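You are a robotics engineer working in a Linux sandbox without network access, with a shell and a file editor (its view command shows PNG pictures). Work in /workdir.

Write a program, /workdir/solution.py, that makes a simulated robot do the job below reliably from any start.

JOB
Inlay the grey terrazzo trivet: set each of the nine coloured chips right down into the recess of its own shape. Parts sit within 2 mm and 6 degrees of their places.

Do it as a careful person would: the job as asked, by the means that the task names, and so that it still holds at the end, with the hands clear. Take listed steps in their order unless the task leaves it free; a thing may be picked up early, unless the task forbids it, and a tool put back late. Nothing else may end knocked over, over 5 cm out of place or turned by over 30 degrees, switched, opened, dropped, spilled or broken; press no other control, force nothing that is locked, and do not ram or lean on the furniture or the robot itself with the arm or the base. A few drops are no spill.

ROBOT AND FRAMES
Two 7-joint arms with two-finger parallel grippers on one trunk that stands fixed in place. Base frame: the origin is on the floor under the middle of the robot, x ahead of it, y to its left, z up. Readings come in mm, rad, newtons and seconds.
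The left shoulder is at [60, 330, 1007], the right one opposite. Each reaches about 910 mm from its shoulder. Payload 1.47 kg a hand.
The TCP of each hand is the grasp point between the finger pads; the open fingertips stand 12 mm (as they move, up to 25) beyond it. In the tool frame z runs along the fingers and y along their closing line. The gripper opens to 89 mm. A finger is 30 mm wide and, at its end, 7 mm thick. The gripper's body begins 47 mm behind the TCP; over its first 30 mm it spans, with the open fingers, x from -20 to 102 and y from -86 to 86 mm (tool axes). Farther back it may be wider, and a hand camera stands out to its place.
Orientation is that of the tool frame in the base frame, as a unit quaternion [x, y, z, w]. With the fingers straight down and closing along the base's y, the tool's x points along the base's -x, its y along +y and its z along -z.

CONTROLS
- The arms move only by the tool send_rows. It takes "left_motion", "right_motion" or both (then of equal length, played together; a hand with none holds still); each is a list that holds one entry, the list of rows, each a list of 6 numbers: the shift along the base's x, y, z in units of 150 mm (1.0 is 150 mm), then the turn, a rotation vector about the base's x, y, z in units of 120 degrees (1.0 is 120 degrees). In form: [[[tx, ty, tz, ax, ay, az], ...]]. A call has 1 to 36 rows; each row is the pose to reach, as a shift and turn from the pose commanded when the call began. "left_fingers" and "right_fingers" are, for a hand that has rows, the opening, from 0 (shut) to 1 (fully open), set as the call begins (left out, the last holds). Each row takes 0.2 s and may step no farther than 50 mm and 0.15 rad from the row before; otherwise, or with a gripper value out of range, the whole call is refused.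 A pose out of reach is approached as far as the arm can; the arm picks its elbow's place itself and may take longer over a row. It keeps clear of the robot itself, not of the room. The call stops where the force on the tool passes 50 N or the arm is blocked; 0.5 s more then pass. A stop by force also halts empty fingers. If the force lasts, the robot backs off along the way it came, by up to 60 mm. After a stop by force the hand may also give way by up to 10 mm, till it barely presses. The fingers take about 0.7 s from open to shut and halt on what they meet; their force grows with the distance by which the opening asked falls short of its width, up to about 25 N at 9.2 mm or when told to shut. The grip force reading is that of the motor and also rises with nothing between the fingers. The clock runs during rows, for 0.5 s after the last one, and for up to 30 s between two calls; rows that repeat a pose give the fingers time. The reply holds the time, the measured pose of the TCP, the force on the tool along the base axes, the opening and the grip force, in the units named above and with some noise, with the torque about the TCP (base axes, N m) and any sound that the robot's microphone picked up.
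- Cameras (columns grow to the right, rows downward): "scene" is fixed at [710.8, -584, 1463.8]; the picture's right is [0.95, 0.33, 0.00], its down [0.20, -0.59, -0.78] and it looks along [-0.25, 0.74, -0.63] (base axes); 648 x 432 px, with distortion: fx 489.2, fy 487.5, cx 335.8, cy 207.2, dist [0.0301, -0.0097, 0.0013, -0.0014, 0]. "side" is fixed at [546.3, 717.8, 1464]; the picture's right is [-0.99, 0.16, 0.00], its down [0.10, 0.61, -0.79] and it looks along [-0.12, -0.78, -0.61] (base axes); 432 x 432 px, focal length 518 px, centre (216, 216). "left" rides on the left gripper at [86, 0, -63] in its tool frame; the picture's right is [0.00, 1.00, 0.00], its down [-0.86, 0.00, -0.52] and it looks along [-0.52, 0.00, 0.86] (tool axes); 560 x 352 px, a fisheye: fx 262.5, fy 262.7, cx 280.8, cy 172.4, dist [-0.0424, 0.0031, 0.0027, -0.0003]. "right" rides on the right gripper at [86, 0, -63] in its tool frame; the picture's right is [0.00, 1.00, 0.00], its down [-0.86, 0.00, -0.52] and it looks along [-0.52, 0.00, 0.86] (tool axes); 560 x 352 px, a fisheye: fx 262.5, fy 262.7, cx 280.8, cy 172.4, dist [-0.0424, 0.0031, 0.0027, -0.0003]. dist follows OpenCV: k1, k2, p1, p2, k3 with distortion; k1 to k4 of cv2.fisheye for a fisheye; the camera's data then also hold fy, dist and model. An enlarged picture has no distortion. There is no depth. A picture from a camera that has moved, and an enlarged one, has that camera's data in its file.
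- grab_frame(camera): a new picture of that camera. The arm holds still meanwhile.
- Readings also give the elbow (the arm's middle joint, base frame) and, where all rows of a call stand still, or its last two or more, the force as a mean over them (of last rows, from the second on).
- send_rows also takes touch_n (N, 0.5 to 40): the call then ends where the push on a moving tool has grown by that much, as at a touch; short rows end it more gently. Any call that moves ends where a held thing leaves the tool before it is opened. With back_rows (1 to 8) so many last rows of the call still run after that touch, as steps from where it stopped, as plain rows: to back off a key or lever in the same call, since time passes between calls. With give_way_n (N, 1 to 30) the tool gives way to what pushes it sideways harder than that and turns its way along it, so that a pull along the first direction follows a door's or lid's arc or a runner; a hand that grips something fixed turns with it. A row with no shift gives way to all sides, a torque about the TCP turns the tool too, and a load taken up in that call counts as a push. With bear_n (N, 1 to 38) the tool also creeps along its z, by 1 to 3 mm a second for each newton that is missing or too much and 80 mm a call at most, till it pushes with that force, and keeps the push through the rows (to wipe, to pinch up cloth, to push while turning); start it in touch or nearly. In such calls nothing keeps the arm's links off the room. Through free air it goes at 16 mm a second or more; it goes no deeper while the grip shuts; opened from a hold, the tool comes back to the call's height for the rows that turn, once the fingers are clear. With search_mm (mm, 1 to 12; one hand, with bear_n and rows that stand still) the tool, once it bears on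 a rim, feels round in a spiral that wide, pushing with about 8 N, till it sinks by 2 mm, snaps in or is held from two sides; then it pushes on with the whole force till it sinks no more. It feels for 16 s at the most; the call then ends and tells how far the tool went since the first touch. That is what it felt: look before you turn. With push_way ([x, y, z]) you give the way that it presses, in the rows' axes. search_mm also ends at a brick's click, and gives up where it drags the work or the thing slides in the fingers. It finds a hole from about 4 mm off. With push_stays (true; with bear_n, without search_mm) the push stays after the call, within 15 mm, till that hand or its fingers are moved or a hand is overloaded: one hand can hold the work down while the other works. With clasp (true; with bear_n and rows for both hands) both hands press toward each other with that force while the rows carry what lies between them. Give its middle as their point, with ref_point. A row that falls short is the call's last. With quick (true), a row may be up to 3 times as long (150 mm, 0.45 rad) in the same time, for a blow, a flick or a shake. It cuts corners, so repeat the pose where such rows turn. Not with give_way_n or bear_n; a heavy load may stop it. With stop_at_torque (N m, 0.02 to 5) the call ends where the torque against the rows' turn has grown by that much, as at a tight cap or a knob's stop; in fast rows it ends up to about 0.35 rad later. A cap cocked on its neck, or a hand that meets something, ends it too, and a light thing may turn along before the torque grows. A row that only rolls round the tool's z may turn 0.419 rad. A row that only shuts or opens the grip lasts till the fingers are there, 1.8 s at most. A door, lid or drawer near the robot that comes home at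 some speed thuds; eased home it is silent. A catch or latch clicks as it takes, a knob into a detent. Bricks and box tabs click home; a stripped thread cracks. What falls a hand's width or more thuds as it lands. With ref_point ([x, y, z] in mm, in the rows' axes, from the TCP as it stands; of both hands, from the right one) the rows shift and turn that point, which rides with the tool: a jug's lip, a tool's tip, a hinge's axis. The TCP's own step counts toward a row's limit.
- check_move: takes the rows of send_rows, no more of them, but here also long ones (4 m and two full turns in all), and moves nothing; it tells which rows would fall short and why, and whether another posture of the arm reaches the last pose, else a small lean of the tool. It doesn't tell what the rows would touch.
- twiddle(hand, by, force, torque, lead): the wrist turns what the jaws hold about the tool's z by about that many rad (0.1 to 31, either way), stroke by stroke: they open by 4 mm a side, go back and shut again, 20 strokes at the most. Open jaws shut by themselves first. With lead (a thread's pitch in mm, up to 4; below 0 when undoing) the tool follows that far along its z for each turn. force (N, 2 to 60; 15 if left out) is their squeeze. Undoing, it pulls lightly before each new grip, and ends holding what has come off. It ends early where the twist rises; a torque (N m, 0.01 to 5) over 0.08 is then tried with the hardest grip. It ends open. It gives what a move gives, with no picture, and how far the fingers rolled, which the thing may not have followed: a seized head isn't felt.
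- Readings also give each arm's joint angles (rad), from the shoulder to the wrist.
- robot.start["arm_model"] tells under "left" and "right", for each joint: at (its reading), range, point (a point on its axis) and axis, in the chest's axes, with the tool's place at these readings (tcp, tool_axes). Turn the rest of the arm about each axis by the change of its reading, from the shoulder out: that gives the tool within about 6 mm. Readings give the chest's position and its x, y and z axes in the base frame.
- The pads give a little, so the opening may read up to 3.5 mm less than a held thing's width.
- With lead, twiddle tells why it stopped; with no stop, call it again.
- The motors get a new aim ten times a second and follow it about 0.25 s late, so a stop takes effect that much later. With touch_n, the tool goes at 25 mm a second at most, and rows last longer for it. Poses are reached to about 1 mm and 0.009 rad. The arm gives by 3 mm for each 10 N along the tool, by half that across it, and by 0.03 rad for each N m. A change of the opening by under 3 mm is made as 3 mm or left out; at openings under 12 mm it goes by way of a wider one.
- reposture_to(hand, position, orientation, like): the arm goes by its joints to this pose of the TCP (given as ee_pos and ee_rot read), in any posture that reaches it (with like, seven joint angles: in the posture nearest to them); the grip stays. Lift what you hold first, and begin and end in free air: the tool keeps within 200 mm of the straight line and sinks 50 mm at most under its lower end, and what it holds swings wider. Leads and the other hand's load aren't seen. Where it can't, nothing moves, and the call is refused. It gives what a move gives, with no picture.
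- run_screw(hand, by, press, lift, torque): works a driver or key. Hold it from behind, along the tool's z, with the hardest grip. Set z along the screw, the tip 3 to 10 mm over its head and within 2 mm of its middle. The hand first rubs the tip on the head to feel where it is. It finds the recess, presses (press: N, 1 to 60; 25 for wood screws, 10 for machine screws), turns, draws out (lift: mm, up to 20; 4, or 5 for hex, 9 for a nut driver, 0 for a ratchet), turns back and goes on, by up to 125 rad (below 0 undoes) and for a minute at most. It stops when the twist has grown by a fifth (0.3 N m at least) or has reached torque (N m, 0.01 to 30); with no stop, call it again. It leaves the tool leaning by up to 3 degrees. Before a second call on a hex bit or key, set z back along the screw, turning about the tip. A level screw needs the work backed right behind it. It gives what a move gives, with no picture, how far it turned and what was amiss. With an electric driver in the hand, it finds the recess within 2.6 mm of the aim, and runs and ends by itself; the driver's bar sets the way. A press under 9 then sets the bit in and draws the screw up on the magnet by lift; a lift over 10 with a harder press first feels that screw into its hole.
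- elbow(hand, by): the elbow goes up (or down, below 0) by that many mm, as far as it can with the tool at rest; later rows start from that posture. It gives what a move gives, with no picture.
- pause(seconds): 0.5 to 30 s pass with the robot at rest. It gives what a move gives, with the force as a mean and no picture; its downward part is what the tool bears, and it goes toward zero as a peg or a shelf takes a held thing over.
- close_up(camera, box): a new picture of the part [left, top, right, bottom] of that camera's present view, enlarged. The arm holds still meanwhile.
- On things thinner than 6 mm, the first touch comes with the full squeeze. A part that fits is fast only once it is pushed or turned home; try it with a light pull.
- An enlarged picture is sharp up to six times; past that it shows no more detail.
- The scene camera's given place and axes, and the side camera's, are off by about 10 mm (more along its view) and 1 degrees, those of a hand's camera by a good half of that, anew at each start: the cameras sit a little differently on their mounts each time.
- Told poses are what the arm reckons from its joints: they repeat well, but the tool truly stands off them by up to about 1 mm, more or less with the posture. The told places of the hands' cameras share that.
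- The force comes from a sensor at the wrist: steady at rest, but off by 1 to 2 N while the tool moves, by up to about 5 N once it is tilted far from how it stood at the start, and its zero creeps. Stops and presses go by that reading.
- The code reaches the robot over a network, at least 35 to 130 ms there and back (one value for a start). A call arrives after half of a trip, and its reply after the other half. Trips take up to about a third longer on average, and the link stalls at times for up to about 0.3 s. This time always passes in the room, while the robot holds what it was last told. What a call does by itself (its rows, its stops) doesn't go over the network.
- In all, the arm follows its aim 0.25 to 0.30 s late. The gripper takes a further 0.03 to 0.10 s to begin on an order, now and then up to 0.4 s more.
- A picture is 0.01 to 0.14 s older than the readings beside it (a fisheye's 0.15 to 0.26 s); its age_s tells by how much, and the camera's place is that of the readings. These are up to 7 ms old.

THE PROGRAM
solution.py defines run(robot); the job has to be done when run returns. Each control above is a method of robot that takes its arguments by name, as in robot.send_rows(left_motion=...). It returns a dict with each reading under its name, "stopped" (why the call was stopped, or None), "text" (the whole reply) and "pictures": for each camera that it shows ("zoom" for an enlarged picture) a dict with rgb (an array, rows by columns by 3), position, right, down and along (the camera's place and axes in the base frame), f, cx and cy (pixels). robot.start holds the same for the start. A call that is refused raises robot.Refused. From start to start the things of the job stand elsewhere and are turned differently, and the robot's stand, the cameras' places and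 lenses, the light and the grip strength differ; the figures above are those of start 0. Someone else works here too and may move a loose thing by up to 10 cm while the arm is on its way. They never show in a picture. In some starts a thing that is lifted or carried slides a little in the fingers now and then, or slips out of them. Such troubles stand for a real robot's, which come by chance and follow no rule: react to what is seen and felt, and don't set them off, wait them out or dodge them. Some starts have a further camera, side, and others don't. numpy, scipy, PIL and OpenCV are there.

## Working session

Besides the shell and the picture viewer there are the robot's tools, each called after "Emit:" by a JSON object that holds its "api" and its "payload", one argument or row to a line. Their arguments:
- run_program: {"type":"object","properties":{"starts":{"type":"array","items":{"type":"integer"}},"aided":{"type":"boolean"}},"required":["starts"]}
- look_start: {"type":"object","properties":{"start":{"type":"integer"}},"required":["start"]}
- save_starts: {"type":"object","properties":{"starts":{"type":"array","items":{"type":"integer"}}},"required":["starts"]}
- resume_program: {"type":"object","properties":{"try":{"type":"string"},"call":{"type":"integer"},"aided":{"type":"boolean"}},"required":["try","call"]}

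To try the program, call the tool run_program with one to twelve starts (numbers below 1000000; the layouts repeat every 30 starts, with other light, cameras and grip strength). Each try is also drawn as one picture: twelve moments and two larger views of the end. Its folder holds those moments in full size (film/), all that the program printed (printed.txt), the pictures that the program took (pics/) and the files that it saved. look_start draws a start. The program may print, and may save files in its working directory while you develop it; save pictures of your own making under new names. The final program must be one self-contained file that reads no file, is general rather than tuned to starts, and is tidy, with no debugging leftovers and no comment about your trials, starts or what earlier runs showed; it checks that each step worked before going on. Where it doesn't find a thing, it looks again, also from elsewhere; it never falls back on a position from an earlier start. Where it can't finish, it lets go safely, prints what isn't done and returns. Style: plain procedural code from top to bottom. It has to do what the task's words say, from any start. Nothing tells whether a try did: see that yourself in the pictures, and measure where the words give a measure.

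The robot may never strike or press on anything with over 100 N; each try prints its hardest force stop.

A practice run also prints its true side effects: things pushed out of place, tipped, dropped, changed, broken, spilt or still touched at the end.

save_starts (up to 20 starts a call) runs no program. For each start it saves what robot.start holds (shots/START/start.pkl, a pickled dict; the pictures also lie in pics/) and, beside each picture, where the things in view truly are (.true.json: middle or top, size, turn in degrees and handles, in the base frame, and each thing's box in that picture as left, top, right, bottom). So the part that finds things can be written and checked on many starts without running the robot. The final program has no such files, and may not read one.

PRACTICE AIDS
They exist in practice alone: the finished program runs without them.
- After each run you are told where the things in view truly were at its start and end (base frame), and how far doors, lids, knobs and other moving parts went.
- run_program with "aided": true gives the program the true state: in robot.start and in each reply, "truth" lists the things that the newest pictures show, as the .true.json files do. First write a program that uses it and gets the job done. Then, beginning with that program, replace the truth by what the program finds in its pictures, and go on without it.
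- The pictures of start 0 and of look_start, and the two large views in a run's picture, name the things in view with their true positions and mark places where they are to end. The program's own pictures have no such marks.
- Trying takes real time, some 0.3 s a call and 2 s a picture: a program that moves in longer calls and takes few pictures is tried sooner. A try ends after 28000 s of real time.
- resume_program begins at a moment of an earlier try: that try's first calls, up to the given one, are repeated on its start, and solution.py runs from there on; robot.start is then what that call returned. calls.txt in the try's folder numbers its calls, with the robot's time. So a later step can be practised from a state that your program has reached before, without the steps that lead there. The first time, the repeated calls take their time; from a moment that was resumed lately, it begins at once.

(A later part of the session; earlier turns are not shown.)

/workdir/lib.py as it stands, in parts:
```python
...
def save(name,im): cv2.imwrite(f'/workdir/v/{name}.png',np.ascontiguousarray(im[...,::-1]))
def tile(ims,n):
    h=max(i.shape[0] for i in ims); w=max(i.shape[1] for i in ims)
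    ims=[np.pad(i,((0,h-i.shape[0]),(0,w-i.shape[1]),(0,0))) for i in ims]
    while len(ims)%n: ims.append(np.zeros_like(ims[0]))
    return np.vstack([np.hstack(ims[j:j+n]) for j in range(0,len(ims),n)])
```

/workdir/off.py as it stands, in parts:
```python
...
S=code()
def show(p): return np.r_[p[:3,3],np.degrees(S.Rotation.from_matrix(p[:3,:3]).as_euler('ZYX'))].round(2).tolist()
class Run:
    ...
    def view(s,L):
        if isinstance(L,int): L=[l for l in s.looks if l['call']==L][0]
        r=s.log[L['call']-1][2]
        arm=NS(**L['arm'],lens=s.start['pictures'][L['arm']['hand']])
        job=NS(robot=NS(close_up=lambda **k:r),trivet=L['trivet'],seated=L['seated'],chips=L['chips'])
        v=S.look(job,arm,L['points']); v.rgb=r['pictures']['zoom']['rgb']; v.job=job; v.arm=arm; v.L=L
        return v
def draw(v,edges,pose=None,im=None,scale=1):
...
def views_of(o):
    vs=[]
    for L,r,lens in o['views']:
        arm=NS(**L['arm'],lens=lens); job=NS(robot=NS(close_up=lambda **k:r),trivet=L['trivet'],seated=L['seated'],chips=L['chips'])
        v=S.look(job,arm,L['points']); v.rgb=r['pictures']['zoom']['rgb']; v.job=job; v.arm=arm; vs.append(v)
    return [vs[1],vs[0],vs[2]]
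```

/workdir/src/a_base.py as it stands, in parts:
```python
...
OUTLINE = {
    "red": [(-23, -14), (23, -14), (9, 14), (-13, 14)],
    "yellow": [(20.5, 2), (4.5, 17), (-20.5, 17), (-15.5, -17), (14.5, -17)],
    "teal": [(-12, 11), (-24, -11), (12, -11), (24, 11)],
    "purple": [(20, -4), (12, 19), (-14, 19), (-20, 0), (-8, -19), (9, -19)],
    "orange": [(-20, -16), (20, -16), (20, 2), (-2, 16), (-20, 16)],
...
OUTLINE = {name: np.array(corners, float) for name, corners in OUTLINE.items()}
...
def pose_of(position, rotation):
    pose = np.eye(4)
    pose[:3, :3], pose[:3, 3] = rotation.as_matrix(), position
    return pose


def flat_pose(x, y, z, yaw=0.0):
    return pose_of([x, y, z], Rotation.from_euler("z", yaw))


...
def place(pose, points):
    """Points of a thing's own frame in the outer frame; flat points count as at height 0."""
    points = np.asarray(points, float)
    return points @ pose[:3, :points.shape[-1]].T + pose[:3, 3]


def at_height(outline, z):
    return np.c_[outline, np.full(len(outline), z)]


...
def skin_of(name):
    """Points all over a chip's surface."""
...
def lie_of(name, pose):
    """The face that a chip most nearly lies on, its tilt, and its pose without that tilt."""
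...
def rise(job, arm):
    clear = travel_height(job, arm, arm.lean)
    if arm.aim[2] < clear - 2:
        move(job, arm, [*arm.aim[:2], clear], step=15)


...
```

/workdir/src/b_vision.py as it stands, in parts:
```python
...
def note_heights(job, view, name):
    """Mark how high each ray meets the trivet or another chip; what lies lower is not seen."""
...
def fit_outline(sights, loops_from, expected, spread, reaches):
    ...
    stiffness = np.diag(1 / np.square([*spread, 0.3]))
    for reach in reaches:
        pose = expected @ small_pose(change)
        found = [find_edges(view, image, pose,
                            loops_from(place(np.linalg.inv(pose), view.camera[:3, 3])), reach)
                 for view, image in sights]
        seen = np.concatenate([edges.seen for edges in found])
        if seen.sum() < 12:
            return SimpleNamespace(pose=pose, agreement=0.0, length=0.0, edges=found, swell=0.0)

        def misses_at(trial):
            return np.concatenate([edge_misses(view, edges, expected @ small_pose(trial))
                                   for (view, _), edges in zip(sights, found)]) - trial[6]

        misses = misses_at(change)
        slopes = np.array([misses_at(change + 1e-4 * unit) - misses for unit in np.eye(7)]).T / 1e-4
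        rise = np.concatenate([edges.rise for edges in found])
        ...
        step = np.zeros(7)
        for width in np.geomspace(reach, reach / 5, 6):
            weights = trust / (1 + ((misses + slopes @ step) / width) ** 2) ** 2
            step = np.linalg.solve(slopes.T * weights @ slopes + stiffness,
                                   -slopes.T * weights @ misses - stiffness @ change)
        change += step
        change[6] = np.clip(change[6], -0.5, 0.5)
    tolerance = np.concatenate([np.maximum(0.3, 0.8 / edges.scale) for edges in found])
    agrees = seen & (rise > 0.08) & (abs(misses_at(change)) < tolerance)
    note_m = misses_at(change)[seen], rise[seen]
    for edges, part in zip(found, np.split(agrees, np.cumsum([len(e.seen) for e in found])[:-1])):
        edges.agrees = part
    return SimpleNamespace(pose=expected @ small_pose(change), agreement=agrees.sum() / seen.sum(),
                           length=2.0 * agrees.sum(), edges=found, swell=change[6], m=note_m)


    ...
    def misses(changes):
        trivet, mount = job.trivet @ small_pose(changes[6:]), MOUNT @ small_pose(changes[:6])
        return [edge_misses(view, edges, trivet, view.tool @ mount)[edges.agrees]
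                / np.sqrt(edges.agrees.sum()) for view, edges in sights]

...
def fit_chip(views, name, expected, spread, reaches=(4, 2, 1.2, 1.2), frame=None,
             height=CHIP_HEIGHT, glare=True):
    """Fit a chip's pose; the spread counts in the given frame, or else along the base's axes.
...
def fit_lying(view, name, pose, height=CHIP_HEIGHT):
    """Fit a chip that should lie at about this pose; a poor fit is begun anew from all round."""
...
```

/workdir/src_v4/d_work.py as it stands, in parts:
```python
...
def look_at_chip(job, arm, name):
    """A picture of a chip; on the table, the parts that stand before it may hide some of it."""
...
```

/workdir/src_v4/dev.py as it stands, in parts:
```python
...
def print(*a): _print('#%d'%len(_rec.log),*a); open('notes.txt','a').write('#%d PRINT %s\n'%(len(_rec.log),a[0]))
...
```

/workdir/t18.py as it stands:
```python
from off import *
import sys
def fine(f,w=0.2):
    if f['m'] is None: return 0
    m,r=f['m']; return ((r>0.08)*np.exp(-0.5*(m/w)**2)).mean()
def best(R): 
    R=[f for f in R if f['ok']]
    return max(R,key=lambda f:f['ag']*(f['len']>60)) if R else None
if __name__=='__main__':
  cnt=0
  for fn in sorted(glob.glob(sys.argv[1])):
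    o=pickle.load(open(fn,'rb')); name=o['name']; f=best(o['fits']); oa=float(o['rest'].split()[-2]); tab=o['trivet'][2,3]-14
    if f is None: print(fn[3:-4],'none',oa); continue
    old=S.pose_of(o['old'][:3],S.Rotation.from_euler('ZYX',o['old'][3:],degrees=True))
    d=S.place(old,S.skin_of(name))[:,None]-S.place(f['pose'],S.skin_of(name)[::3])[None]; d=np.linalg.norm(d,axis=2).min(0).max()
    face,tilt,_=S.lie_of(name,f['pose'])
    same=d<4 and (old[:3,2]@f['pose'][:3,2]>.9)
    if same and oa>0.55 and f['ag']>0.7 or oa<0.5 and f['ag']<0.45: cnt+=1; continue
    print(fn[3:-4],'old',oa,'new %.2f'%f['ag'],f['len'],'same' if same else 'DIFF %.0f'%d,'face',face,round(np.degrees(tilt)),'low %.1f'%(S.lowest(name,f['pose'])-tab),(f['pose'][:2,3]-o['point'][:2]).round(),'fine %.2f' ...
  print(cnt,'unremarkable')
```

```bash
cd /workdir && cat > t19.py <<'EOF'
from off import *
from t18 import best,fine
import sys
name=sys.argv[1]
def twin(name):
    sk=S.skin_of(name); c=np.r_[S.OUTLINE[name].mean(0),-8]
    from scipy.spatial import cKDTree
    rim=S.at_height(np.vstack(np.linspace(S.OUTLINE[name],np.roll(S.OUTLINE[name],-1,0),200,endpoint=False)),-8); T=cKDTree(rim)
    def P(x): return S.flat_pose(x[1],x[2],0)@S.pose_of(c,S.Rotation.from_rotvec(np.pi*np.array([np.cos(x[0]),np.sin(x[0]),0])))@S.flat_pose(*-c)
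    r=[S.least_squares(lambda x:T.query(S.place(P(x),rim[::10]))[0],[a,0,0],x_scale=[.05,1,1],diff_step=None) for a in np.radians(np.arange(0,180,10))]
    return P(min(r,key=lambda r:r.cost).x)
F=twin(name); print(show(F))
def rms(f):
    if not hasattr(f,'m'): return 0,0
    m,r=f.m; return ((r>0.08)*np.exp(-0.5*(m/0.15)**2)).sum(),len(m)
for fn in sorted(glob.glob(f'sf/{name}*.pkl')):
    o=pickle.load(open(fn,'rb')); f=best(o['fits'])
    if f is None or f['ag']<.5: continue
    vs=views_of(pickle.load(open('st'+fn[2:],'rb'))); job=vs[0].job
    for v in vs: S.note_heights(job,v,name)
    out=[]
    for pose in (f['pose'],f['pose']@F):
        j=S.fit_chip(vs,name,pose,S.FREE,(1.5,1.2,1.2),glare=False)
        per=[S.fit_chip([v],name,j.pose,[1,1,1,.03,.03,.03],(1.5,1.2,1.2),glare=False) for v in vs]
        a=np.array([rms(p) for p in per])
        out.append((j.agreement,rms(j)[0]/rms(j)[1],np.mean([p.agreement for p in per]),a[:,0].sum()/a[:,1].sum(),*(a[:,0]/np.maximum(a[:,1],1))))
    face,tilt,_=S.lie_of(name,f['pose'])
    print(fn[3:-4].ljust(24),face,round(np.degrees(tilt)),np.round(out[0],2),np.round(np.subtract(*out),2),flush=True)
EOF
python3 t19.py pink
```

```text
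[-2.4, 4.8, -16.0, 53.01, 0.0, 180.0]
pink_012_start7_0191     0 1 [0.89 0.78 1.   0.96 0.96 0.94 0.98] [0.4  0.44 0.43 0.51 0.42 0.55 0.54]
pink_012_start7_0222     0 1 [0.82 0.63 0.96 0.8  0.86 0.86 0.69] [0.39 0.35 0.3  0.28 0.36 0.37 0.14]
pink_013_start4_0068     4 0 [0.92 0.79 0.99 0.92 0.9  0.97 0.91] [0.25 0.27 0.24 0.23 0.17 0.28 0.26]
pink_013_start4_0178     4 0 [0.99 0.8  0.99 0.93 0.91 0.97 0.92] [0.26 0.18 0.23 0.24 0.18 0.29 0.27]
pink_013_start4_0315     4 0 [0.99 0.82 0.99 0.94 0.91 0.98 0.93] [0.29 0.25 0.24 0.24 0.18 0.28 0.27]
pink_013_start4_0425     4 0 [0.99 0.77 0.98 0.93 0.92 0.96 0.91] [0.27 0.2  0.23 0.23 0.18 0.26 0.25]
pink_013_start4_0508     4 0 [0.93 0.72 1.   0.93 0.91 0.96 0.92] [0.22 0.16 0.23 0.23 0.18 0.25 0.27]
pink_013_start4_0618     4 0 [0.99 0.8  0.99 0.93 0.93 0.96 0.91] [0.27 0.21 0.23 0.24 0.19 0.26 0.28]
pink_013_start4_0790     0 0 [0.91 0.71 0.98 0.91 0.97 0.9  0.86] [0.4  0.32 0.42 0.43 0.5  0.39 0.4 ]
pink_013_start9_0292     6 2 [0.64 0.45 0.85 0.68 0.76 0.65 0.61] [0.13 0.05 0.23 0.21 0.16 0.2  0.28]
pink_013_start9_0315     6 1 [0.77 0.65 1.   0.9  0.92 0.92 0.86] [0.13 0.14 0.21 0.23 0.1  0.26 0.34]
pink_014_start47_0075    0 2 [0.82 0.63 0.89 0.78 0.73 0.82 0.79] [0.26 0.17 0.29 0.29 0.47 0.27 0.18]
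pink_015_start66_0259    0 16 [0.67 0.45 0.78 0.62 0.58 0.69 0.6 ] [0.24 0.15 0.24 0.22 0.31 0.26 0.08]
pink_015_start66_0300    0 3 [0.64 0.44 0.71 0.55 0.57 0.7  0.38] [ 0.17  0.11  0.1   0.1   0.13  0.21 -0.03]
pink_017_start32_0362    0 2 [0.67 0.48 0.82 0.66 0.71 0.6  0.68] [0.19 0.12 0.21 0.19 0.28 0.18 0.12]
pink_017_start4_0071     1 2 [0.91 0.57 1.   0.96 0.97 0.95 0.97] [0.36 0.17 0.44 0.46 0.4  0.48 0.5 ]
pink_017_start4_0091     1 2 [0.93 0.65 1.   0.95 0.97 0.91 0.97] [0.38 0.19 0.43 0.44 0.4  0.41 0.51]
pink_017_start4_0136     0 1 [0.86 0.57 1.   0.94 0.97 0.9  0.95] [0.38 0.2  0.38 0.4  0.42 0.4  0.38]
pink_017_start9_0112     0 5 [0.66 0.46 0.86 0.72 0.83 0.76 0.59] [0.23 0.15 0.26 0.29 0.32 0.36 0.2 ]
pink_017_start9_0132     0 2 [0.92 0.65 1.   0.94 0.93 0.95 0.93] [0.44 0.25 0.43 0.45 0.38 0.45 0.49]
pink_018_start108_0134   0 0 [0.99 0.81 1.   0.94 0.96 0.91 0.97] [0.43 0.34 0.42 0.46 0.41 0.44 0.51]
pink_018_start109_0080   1 4 [0.58 0.41 0.74 0.6  0.66 0.62 0.51] [0.15 0.11 0.23 0.19 0.18 0.2  0.17]
pink_018_start109_0112   0 1 [0.74 0.48 0.88 0.76 0.76 0.72 0.79] [0.2  0.05 0.29 0.26 0.42 0.19 0.17]
pink_018_start109_0134   0 2 [0.88 0.63 0.99 0.92 0.97 0.87 0.93] [0.4  0.31 0.39 0.42 0.43 0.42 0.41]
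pink_019_start0_0171     0 0 [0.89 0.71 0.96 0.85 0.87 0.97 0.75] [0.38 0.29 0.35 0.36 0.41 0.43 0.27]
pink_019_start0_0346     0 0 [0.84 0.7  0.93 0.79 0.87 0.84 0.67] [0.28 0.26 0.37 0.31 0.35 0.35 0.25]
pink_019_start2_0062     0 0 [0.94 0.72 1.   0.92 0.94 0.91 0.92] [0.35 0.25 0.39 0.4  0.38 0.43 0.38]
pink_019_start2_0142     0 22 [0.87 0.64 0.99 0.85 0.85 0.85 0.85] [0.33 0.24 0.39 0.33 0.38 0.38 0.23]
pink_019_start2_0166     0 2 [0.92 0.74 1.   0.91 0.96 0.87 0.9 ] [0.43 0.35 0.38 0.4  0.41 0.34 0.44]
pink_019_start7_0238     0 1 [0.88 0.74 0.96 0.87 0.92 0.94 0.78] [0.23 0.17 0.29 0.27 0.37 0.23 0.21]
pink_019_start7_0482     0 1 [1.   0.76 1.   0.96 0.97 0.96 0.96] [0.42 0.25 0.4  0.43 0.39 0.48 0.42]
pink_020_start13_0069    0 2 [0.77 0.53 0.89 0.69 0.75 0.67 0.65] [0.23 0.15 0.32 0.22 0.29 0.28 0.11]
pink_020_start15_0073    0 0 [0.81 0.68 0.97 0.88 0.92 0.77 0.94] [0.23 0.25 0.36 0.37 0.45 0.24 0.42]
pink_020_start16_0070    1 14 [0.66 0.47 0.84 0.68 0.68 0.61 0.75] [0.23 0.17 0.21 0.19 0.18 0.22 0.19]
pink_020_start16_0094    0 1 [0.88 0.64 0.94 0.85 0.87 0.74 0.95] [0.32 0.28 0.29 0.32 0.31 0.29 0.36]
pink_020_start17_0073    1 2 [0.85 0.65 0.92 0.82 0.77 0.83 0.85] [0.4  0.31 0.38 0.42 0.37 0.43 0.44]
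pink_020_start17_0326    1 1 [0.83 0.69 0.88 0.79 0.78 0.87 0.71] [0.37 0.37 0.32 0.34 0.24 0.38 0.39]
pink_020_start17_0357    0 4 [0.66 0.52 0.76 0.62 0.72 0.61 0.55] [0.34 0.29 0.26 0.22 0.31 0.11 0.25]
pink_020_start18_0549    0 1 [0.79 0.6  0.91 0.79 0.84 0.78 0.74] [0.22 0.17 0.3  0.28 0.28 0.32 0.24]
pink_020_start19_0075    0 1 [0.85 0.57 0.9  0.7  0.68 0.71 0.71] [0.35 0.21 0.37 0.29 0.34 0.31 0.24]
```

```bash
cd /workdir && cat > t20.py <<'EOF'
from off import *
from t18 import best
import sys
ims=[]
for n in sys.argv[1:]:
    o=pickle.load(open(f'sf/{n}.pkl','rb')); f=best(o['fits']); name=o['name']
    vs=views_of(pickle.load(open(f'st/{n}.pkl','rb'))); job=vs[0].job
    for v in vs: S.note_heights(job,v,name)
    g=S.fit_chip(vs,name,f['pose'],S.FREE,(1.2,),glare=name=='black')
    for w,e in zip(vs,g.edges):
        w.rgb=np.uint8(255*(w.rgb/255)**.7); ims.append(cv2.resize(draw(w,[e]),(300,300),interpolation=cv2.INTER_AREA))
save('a',tile(ims,6))
EOF
python3 t20.py green_012_start2_0292 green_012_start2_0313 orange_017_start5_0287 black_012_start2_0567 black_020_start10_0559 black_020_start17_0129 pink_014_start47_0075 pink_018_start109_0112
```

```text
(no output)
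```

View /workdir/v/a.png

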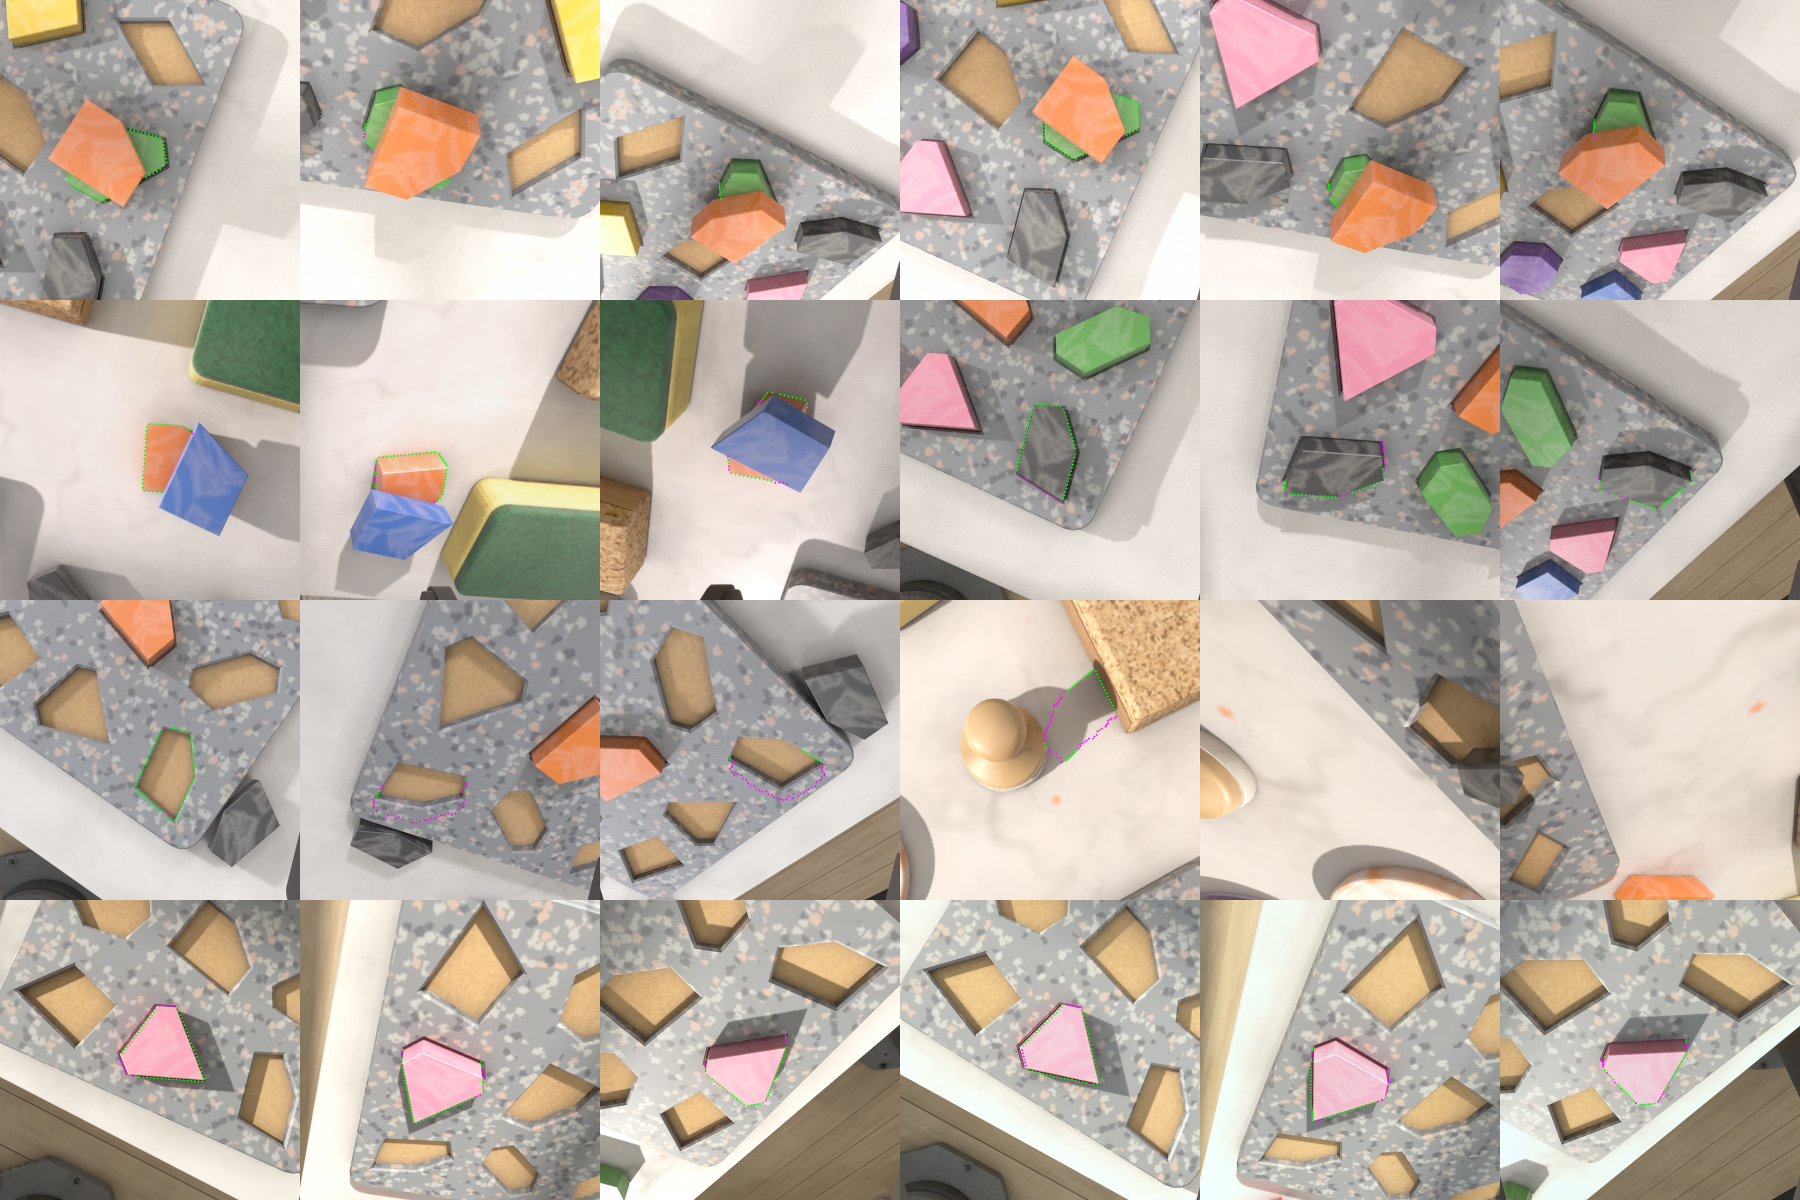

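```bash
cd /workdir && sed -i "s/^F=twin(name); print(show(F))/F=S.flat_pose(3.4,5.6,-16,np.radians(295.5))@np.diag([1,-1,-1,1.]); print(S.place(F,S.OUTLINE[name]).round(1))/" t19.py && python3 t19.py pink
```

```text
[[  5.7 -17.7 -16. ]
 [ -5.5 -17.5 -16. ]
 [-22.3  17.7 -16. ]
 [ 17.5  17.9 -16. ]
 [ 21.8   8.8 -16. ]]
pink_012_start7_0191     0 1 [0.89 0.78 1.   0.96 0.96 0.94 0.98] [0.09 0.16 0.18 0.27 0.3  0.21 0.29]
pink_012_start7_0222     0 1 [0.82 0.63 0.96 0.8  0.86 0.86 0.69] [0.17 0.17 0.14 0.17 0.26 0.14 0.14]
pink_013_start4_0068     4 0 [0.92 0.79 0.99 0.92 0.9  0.97 0.91] [0.08 0.1  0.04 0.08 0.   0.12 0.13]
pink_013_start4_0178     4 0 [0.99 0.8  0.99 0.93 0.91 0.97 0.92] [0.11 0.07 0.04 0.08 0.   0.12 0.12]
pink_013_start4_0315     4 0 [0.99 0.82 0.99 0.94 0.91 0.98 0.93] [0.13 0.1  0.04 0.08 0.   0.11 0.13]
pink_013_start4_0425     4 0 [0.99 0.77 0.98 0.93 0.92 0.96 0.91] [0.11 0.1  0.03 0.07 0.   0.11 0.12]
pink_013_start4_0508     4 0 [0.93 0.72 1.   0.93 0.91 0.96 0.92] [ 0.08  0.06  0.04  0.08 -0.    0.12  0.13]
pink_013_start4_0618     4 0 [0.99 0.8  0.99 0.93 0.93 0.96 0.91] [0.12 0.08 0.04 0.07 0.   0.1  0.12]
pink_013_start4_0790     0 0 [0.91 0.71 0.98 0.91 0.97 0.9  0.86] [0.18 0.2  0.13 0.2  0.27 0.14 0.21]
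pink_013_start9_0292     6 2 [0.64 0.45 0.85 0.68 0.76 0.65 0.61] [-0.01 -0.03 -0.01 -0.01  0.01 -0.09  0.06]
pink_013_start9_0315     6 1 [0.77 0.65 1.   0.9  0.92 0.92 0.86] [0.09 0.12 0.06 0.1  0.02 0.12 0.19]
pink_014_start47_0075    0 2 [0.82 0.63 0.89 0.78 0.73 0.82 0.79] [0.03 0.03 0.03 0.12 0.09 0.09 0.18]
pink_015_start66_0259    0 16 [0.67 0.45 0.78 0.62 0.58 0.69 0.6 ] [0.12 0.06 0.03 0.07 0.03 0.12 0.06]
pink_015_start66_0300    0 3 [0.64 0.44 0.71 0.55 0.57 0.7  0.38] [0.11 0.09 0.06 0.1  0.2  0.09 0.03]
pink_017_start32_0362    0 2 [0.67 0.48 0.82 0.66 0.71 0.6  0.68] [0.08 0.06 0.12 0.1  0.14 0.09 0.09]
pink_017_start4_0071     1 2 [0.91 0.57 1.   0.96 0.97 0.95 0.97] [0.19 0.08 0.2  0.26 0.23 0.26 0.27]
pink_017_start4_0091     1 2 [0.93 0.65 1.   0.95 0.97 0.91 0.97] [0.18 0.11 0.19 0.24 0.27 0.21 0.25]
pink_017_start4_0136     0 1 [0.86 0.57 1.   0.94 0.97 0.9  0.95] [0.14 0.04 0.19 0.27 0.29 0.21 0.32]
pink_017_start9_0112     0 5 [0.66 0.46 0.86 0.72 0.83 0.76 0.59] [ 0.07  0.02  0.08  0.11  0.23  0.12 -0.  ]
pink_017_start9_0132     0 2 [0.92 0.65 1.   0.94 0.93 0.95 0.93] [0.16 0.09 0.14 0.22 0.24 0.23 0.18]
pink_018_start108_0134   0 0 [0.99 0.81 1.   0.94 0.96 0.91 0.97] [0.16 0.17 0.16 0.23 0.29 0.22 0.21]
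pink_018_start109_0080   1 4 [0.58 0.41 0.74 0.6  0.66 0.62 0.51] [-0.01 -0.03 -0.11 -0.14 -0.09 -0.19 -0.13]
pink_018_start109_0112   0 1 [0.74 0.48 0.88 0.76 0.76 0.72 0.79] [0.07 0.06 0.17 0.22 0.14 0.41 0.12]
pink_018_start109_0134   0 2 [0.88 0.63 0.99 0.92 0.97 0.87 0.93] [0.13 0.08 0.17 0.23 0.29 0.24 0.18]
pink_019_start0_0171     0 0 [0.89 0.71 0.96 0.85 0.87 0.97 0.75] [0.16 0.16 0.14 0.21 0.34 0.17 0.13]
pink_019_start0_0346     0 0 [0.84 0.7  0.93 0.79 0.87 0.84 0.67] [0.06 0.08 0.08 0.1  0.18 0.09 0.05]
pink_019_start2_0062     0 0 [0.94 0.72 1.   0.92 0.94 0.91 0.92] [0.21 0.17 0.16 0.26 0.26 0.21 0.3 ]
pink_019_start2_0142     0 22 [0.87 0.64 0.99 0.85 0.85 0.85 0.85] [0.13 0.12 0.14 0.14 0.13 0.14 0.14]
pink_019_start2_0166     0 2 [0.92 0.74 1.   0.91 0.96 0.87 0.9 ] [0.19 0.15 0.15 0.28 0.28 0.31 0.24]
pink_019_start7_0238     0 1 [0.88 0.74 0.96 0.87 0.92 0.94 0.78] [0.1  0.11 0.18 0.2  0.19 0.15 0.23]
pink_019_start7_0482     0 1 [1.   0.76 1.   0.96 0.97 0.96 0.96] [0.23 0.15 0.19 0.26 0.28 0.24 0.26]
pink_020_start13_0069    0 2 [0.77 0.53 0.89 0.69 0.75 0.67 0.65] [0.19 0.12 0.13 0.08 0.1  0.08 0.04]
pink_020_start15_0073    0 0 [0.81 0.68 0.97 0.88 0.92 0.77 0.94] [0.06 0.12 0.14 0.21 0.23 0.17 0.24]
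pink_020_start16_0070    1 14 [0.66 0.47 0.84 0.68 0.68 0.61 0.75] [ 0.03  0.03 -0.05 -0.09 -0.13 -0.25  0.11]
pink_020_start16_0094    0 1 [0.88 0.64 0.94 0.85 0.87 0.74 0.95] [0.15 0.09 0.13 0.15 0.19 0.07 0.21]
pink_020_start17_0073    1 2 [0.85 0.65 0.92 0.82 0.77 0.83 0.85] [0.2  0.19 0.09 0.19 0.09 0.16 0.31]
pink_020_start17_0326    1 1 [0.83 0.69 0.88 0.79 0.78 0.87 0.71] [0.17 0.17 0.15 0.22 0.01 0.37 0.25]
pink_020_start17_0357    0 4 [0.66 0.52 0.76 0.62 0.72 0.61 0.55] [ 0.05  0.04 -0.19 -0.22 -0.21 -0.22 -0.22]
pink_020_start18_0549    0 1 [0.79 0.6  0.91 0.79 0.84 0.78 0.74] [0.09 0.09 0.11 0.12 0.17 0.14 0.07]
pink_020_start19_0075    0 1 [0.85 0.57 0.9  0.7  0.68 0.71 0.71] [0.19 0.1  0.15 0.09 0.1  0.15 0.02]
```

```bash
cd /workdir && python3 - <<'EOF'
a=open('src/b_vision.py').read()
a=a.replace('''    agrees = seen & (rise > 0.08) & (abs(misses_at(change)) < tolerance)
    note_m = misses_at(change)[seen], rise[seen]
''','''    misses = np.where(seen & (rise > 0.08), abs(misses_at(change)), np.inf)
    agrees = misses < tolerance
''').replace(", m=note_m)",",\n                           closeness=np.exp(-0.5 * (misses[seen] / 0.15) ** 2).mean())")
a=a.replace("agreement=0.0, length=0.0, edges=found, swell=0.0)","agreement=0.0, closeness=0.0, length=0.0, edges=found, swell=0.0)")
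open('src/b_vision.py','w').write(a)
EOF
cat > t21.py <<'EOF'
from off import *
import sys,os
part=int(sys.argv[1]); os.makedirs('sg',exist_ok=True)
for fn in sorted(glob.glob('sf/*.pkl'))[part::2]:
    o=pickle.load(open(fn,'rb')); name=o['name']
    vs=views_of(pickle.load(open('st'+fn[2:],'rb'))); job=vs[0].job
    for v in vs: S.note_heights(job,v,name)
    R=[f for f in o['fits'] if f['ok'] and f['len']>60]
    R=[f for f in R if f['ag']>max(g['ag'] for g in R)-.2]; R=sorted(R,key=lambda f:-f['ag'])[:16]
    for f in R:
        per=[S.fit_chip([v],name,f['pose'],[1,1,1,.03,.03,.03],(1.5,1.2,1.2),glare=name=='black') for v in vs]
        f['per']=np.array([(p.agreement,p.closeness,p.length,p.edges[0].seen.sum()) for p in per])
    o['fits']=R; pickle.dump(o,open('sg'+fn[2:],'wb'))
EOF
export OMP_NUM_THREADS=1 OPENBLAS_NUM_THREADS=1; time (python3 t21.py 0 & python3 t21.py 1; wait)
cat > t22.py <<'EOF'
from off import *
rows=[]
for fn in sorted(glob.glob('sg/*.pkl')):
    o=pickle.load(open(fn,'rb')); name=o['name']; R=o['fits']
    if not R: continue
    a=R[0]; b=max(R,key=lambda f:f['per'][:,1].mean()); 
    flip=a['pose'][:3,2]@b['pose'][:3,2]<.5 or np.linalg.norm(a['pose'][:3,3]-b['pose'][:3,3])>3
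    rows.append((b['per'][:,0].mean(),fn[3:-4],a['ag'],b['ag'],b['len'],b['per'][:,1].mean(),b['per'][:,0].round(2),'CHANGED' if flip else '',R.index(b) if not flip else [f is b for f in R].index(True)) if False else (b['per'][:,0].mean(),fn[3:-4],a['ag'],b['ag'],b['len'],b['per'][:,1].mean(),b['per'][:,0].round(2),'CHANGED' if flip else '',[f is b for f in R].index(True)))
for r in sorted(rows,key=lambda r:r[0]):
    if 0.42<r[0]<0.8 or r[7] and r[0]>.42: print('%.2f %-26s best %.2f chosen %.2f len %3d close %.2f'%r[:6],*r[6:])
print(len(rows),sum(r[0]<=.42 for r in rows))
EOF
python3 t22.py
```

```text
0.42 orange_017_start5_0245     best 0.38 chosen 0.38 len 158 close 0.39 [0.42 0.46 0.4 ]  0
0.43 black_020_start17_0797     best 0.30 chosen 0.18 len  84 close 0.37 [0.46 0.49 0.32] CHANGED 15
0.43 orange_017_start5_0252     best 0.42 chosen 0.41 len 200 close 0.37 [0.45 0.54 0.31]  1
0.44 black_020_start18_0181     best 0.27 chosen 0.26 len 120 close 0.37 [0.49 0.53 0.28] CHANGED 1
0.44 green_012_start2_0306      best 0.32 chosen 0.29 len 134 close 0.37 [0.46 0.38 0.47] CHANGED 7
0.44 black_020_start17_1466     best 0.36 chosen 0.36 len 116 close 0.37 [0.27 0.48 0.56]  0
0.44 green_012_start2_0337      best 0.33 chosen 0.27 len 130 close 0.38 [0.41 0.3  0.6 ] CHANGED 9
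0.46 black_020_start10_0602     best 0.43 chosen 0.43 len 182 close 0.36 [0.39 0.45 0.52]  0
0.46 orange_017_start5_0259     best 0.38 chosen 0.37 len 164 close 0.41 [0.53 0.34 0.52] CHANGED 3
0.47 black_020_start17_0222     best 0.34 chosen 0.34 len 168 close 0.40 [0.97 0.22 0.23]  0
0.48 black_020_start17_1330     best 0.31 chosen 0.31 len  74 close 0.37 [0.32 0.41 0.69]  0
0.49 black_020_start10_0559     best 0.45 chosen 0.45 len 176 close 0.43 [0.98 0.25 0.22]  0
0.51 black_020_start17_1108     best 0.37 chosen 0.30 len  82 close 0.47 [0.3  0.22 1.  ] CHANGED 4
0.51 black_020_start17_0510     best 0.44 chosen 0.44 len 208 close 0.43 [0.93 0.48 0.12]  0
0.53 black_020_start18_0286     best 0.42 chosen 0.42 len 198 close 0.45 [0.95 0.44 0.2 ]  0
0.57 green_012_start2_0313      best 0.89 chosen 0.81 len 134 close 0.48 [0.93 0.78 0.  ]  3
0.64 green_012_start2_0292      best 0.93 chosen 0.93 len 110 close 0.57 [0.92 1.   0.  ]  0
0.65 green_012_start2_0330      best 0.91 chosen 0.91 len  98 close 0.61 [0.96 1.   0.  ]  0
0.71 black_013_start5_0151      best 0.63 chosen 0.63 len 288 close 0.57 [0.66 0.57 0.91]  1
0.74 pink_015_start66_0300      best 0.64 chosen 0.58 len 260 close 0.58 [0.75 0.9  0.58]  4
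0.76 blue_013_start5_0274       best 0.67 chosen 0.64 len 336 close 0.61 [0.69 0.78 0.82]  4
0.77 black_017_start5_0179      best 0.73 chosen 0.73 len 334 close 0.60 [0.77 0.6  0.93]  0
0.77 orange_017_start32_0258    best 0.76 chosen 0.61 len 276 close 0.61 [0.67 0.97 0.68]  4
0.78 pink_015_start66_0259      best 0.68 chosen 0.67 len 300 close 0.62 [0.7  0.82 0.81]  3
0.83 pink_018_start109_0080     best 0.60 chosen 0.58 len 268 close 0.69 [0.81 0.94 0.75] CHANGED 5
0.85 pink_013_start9_0292       best 0.66 chosen 0.65 len 342 close 0.69 [0.88 0.95 0.73] CHANGED 3
0.88 pink_020_start16_0070      best 0.68 chosen 0.65 len 316 close 0.77 [0.94 0.94 0.77] CHANGED 5
0.97 pink_020_start17_0357      best 0.66 chosen 0.59 len 288 close 0.87 [1.  1.  0.9] CHANGED 8
403 55
real	0m48.283s
user	1m32.070s
sys	0m1.921s
```

```bash
cd /workdir && cat > t23.py <<'EOF'
from off import *
import sys
res={}
for d in sorted(sum((glob.glob(g) for g in sys.argv[1:]),[])):
    R=Run(d)
    for L in R.looks:
        if L['by'][0]!='look_at_chip' : continue
        by=L['by'][1]; name=L['step'].name; pose=L['chips'][name]; v=R.view(L); w=S.look_at_chip(v.job,v.arm,name); S.note_heights(v.job,v,name)
        if by=='hover': a,b=S.fit_lying(w,name,pose),S.fit_lying(v,name,pose)
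        elif by=='pick': a,b=[S.fit_chip([x],name,pose,[3,3,.05,.001,.001,.02],(3,2,1.2,1.2)) for x in (w,v)]
        else: a,b=S.fit_lying(w,name,pose,S.SEATED_HEIGHT),S.fit_lying(v,name,pose)
        o=lambda f:np.array(show(np.linalg.inv(pose)@f.pose))[[0,1,3]]
        res.setdefault(by,[]).append([a.agreement,b.agreement,a.length,b.length,*abs(o(a)),*abs(o(b))])
        if a.agreement-b.agreement>0.1 or 0.3<b.agreement<0.7 or abs(o(a)-o(b)).max()>.8 and a.agreement>.5: print(d[5:],L['call'],by,name,round(a.agreement,2),a.length,o(a),'->',round(b.agreement,2),b.length,o(b),flush=True)
for k,r in res.items(): print(k,len(r),np.mean(r,0).round(2))
EOF
export OMP_NUM_THREADS=1 OPENBLAS_NUM_THREADS=1; time (python3 t23.py 'runs/020_start1[0-4]' 'runs/020_start?' > /tmp/a0 & python3 t23.py 'runs/020_start1[5-9]' >/tmp/a1; wait); cat /tmp/a0 /tmp/a1
```

```text
020_start10 501 pick black 0.61 40.0 [-1.35  0.76 -1.9 ] -> 0.59 38.0 [-1.35  0.76 -1.91]
020_start10 850 set_in blue 0.8 130.0 [-1.02 -0.49 -0.42] -> 0.94 94.0 [ 0.3   0.23 -0.14]
hover 71 [  0.95   0.95 157.3  157.3    0.55   0.38   0.35   0.55   0.38   0.35]
pick 65 [ 0.96  0.96 74.86 74.86  0.35  0.34  0.32  0.35  0.34  0.32]
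set_in 25 [  0.9    0.93 141.68 111.44   0.61   0.32   0.26   0.55   0.27   0.19]
020_start16 75 hover pink 0.8 134.0 [-0.21 -0.82 -0.33] -> 0.84 114.0 [-0.33 -1.   -1.15]
020_start16 79 pick pink 0.78 72.0 [ 0.33 -0.61 -0.09] -> 0.94 58.0 [ 0.06 -0.74 -1.74]
020_start18 149 pick black 0.63 48.0 [ 0.53  0.26 -0.4 ] -> 0.63 48.0 [ 0.53  0.26 -0.4 ]
020_start18 477 set_in yellow 0.85 134.0 [ 0.03 -0.3   1.57] -> 0.93 108.0 [-0.38 -0.41  0.71]
020_start18 1788 pick black 0.62 32.0 [ 0.24  0.15 -0.01] -> 0.62 32.0 [ 0.24  0.15 -0.01]
020_start18 1810 pick black 0.56 36.0 [ 0.37  0.22 -0.  ] -> 0.56 36.0 [ 0.37  0.22 -0.  ]
020_start19 91 set_in pink 0.81 130.0 [-0.8  -0.76 -0.08] -> 0.89 96.0 [ 0.1  -0.2  -0.13]
hover 113 [  0.95   0.95 156.64 156.23   0.59   0.67   0.45   0.59   0.67   0.45]
pick 104 [ 0.93  0.94 69.75 70.08  0.34  0.37  0.55  0.33  0.36  0.54]
set_in 42 [  0.89   0.93 141.29 109.62   0.48   0.29   0.33   0.38   0.24   0.2 ]
real	0m22.992s
user	0m32.738s
sys	0m2.963s
```

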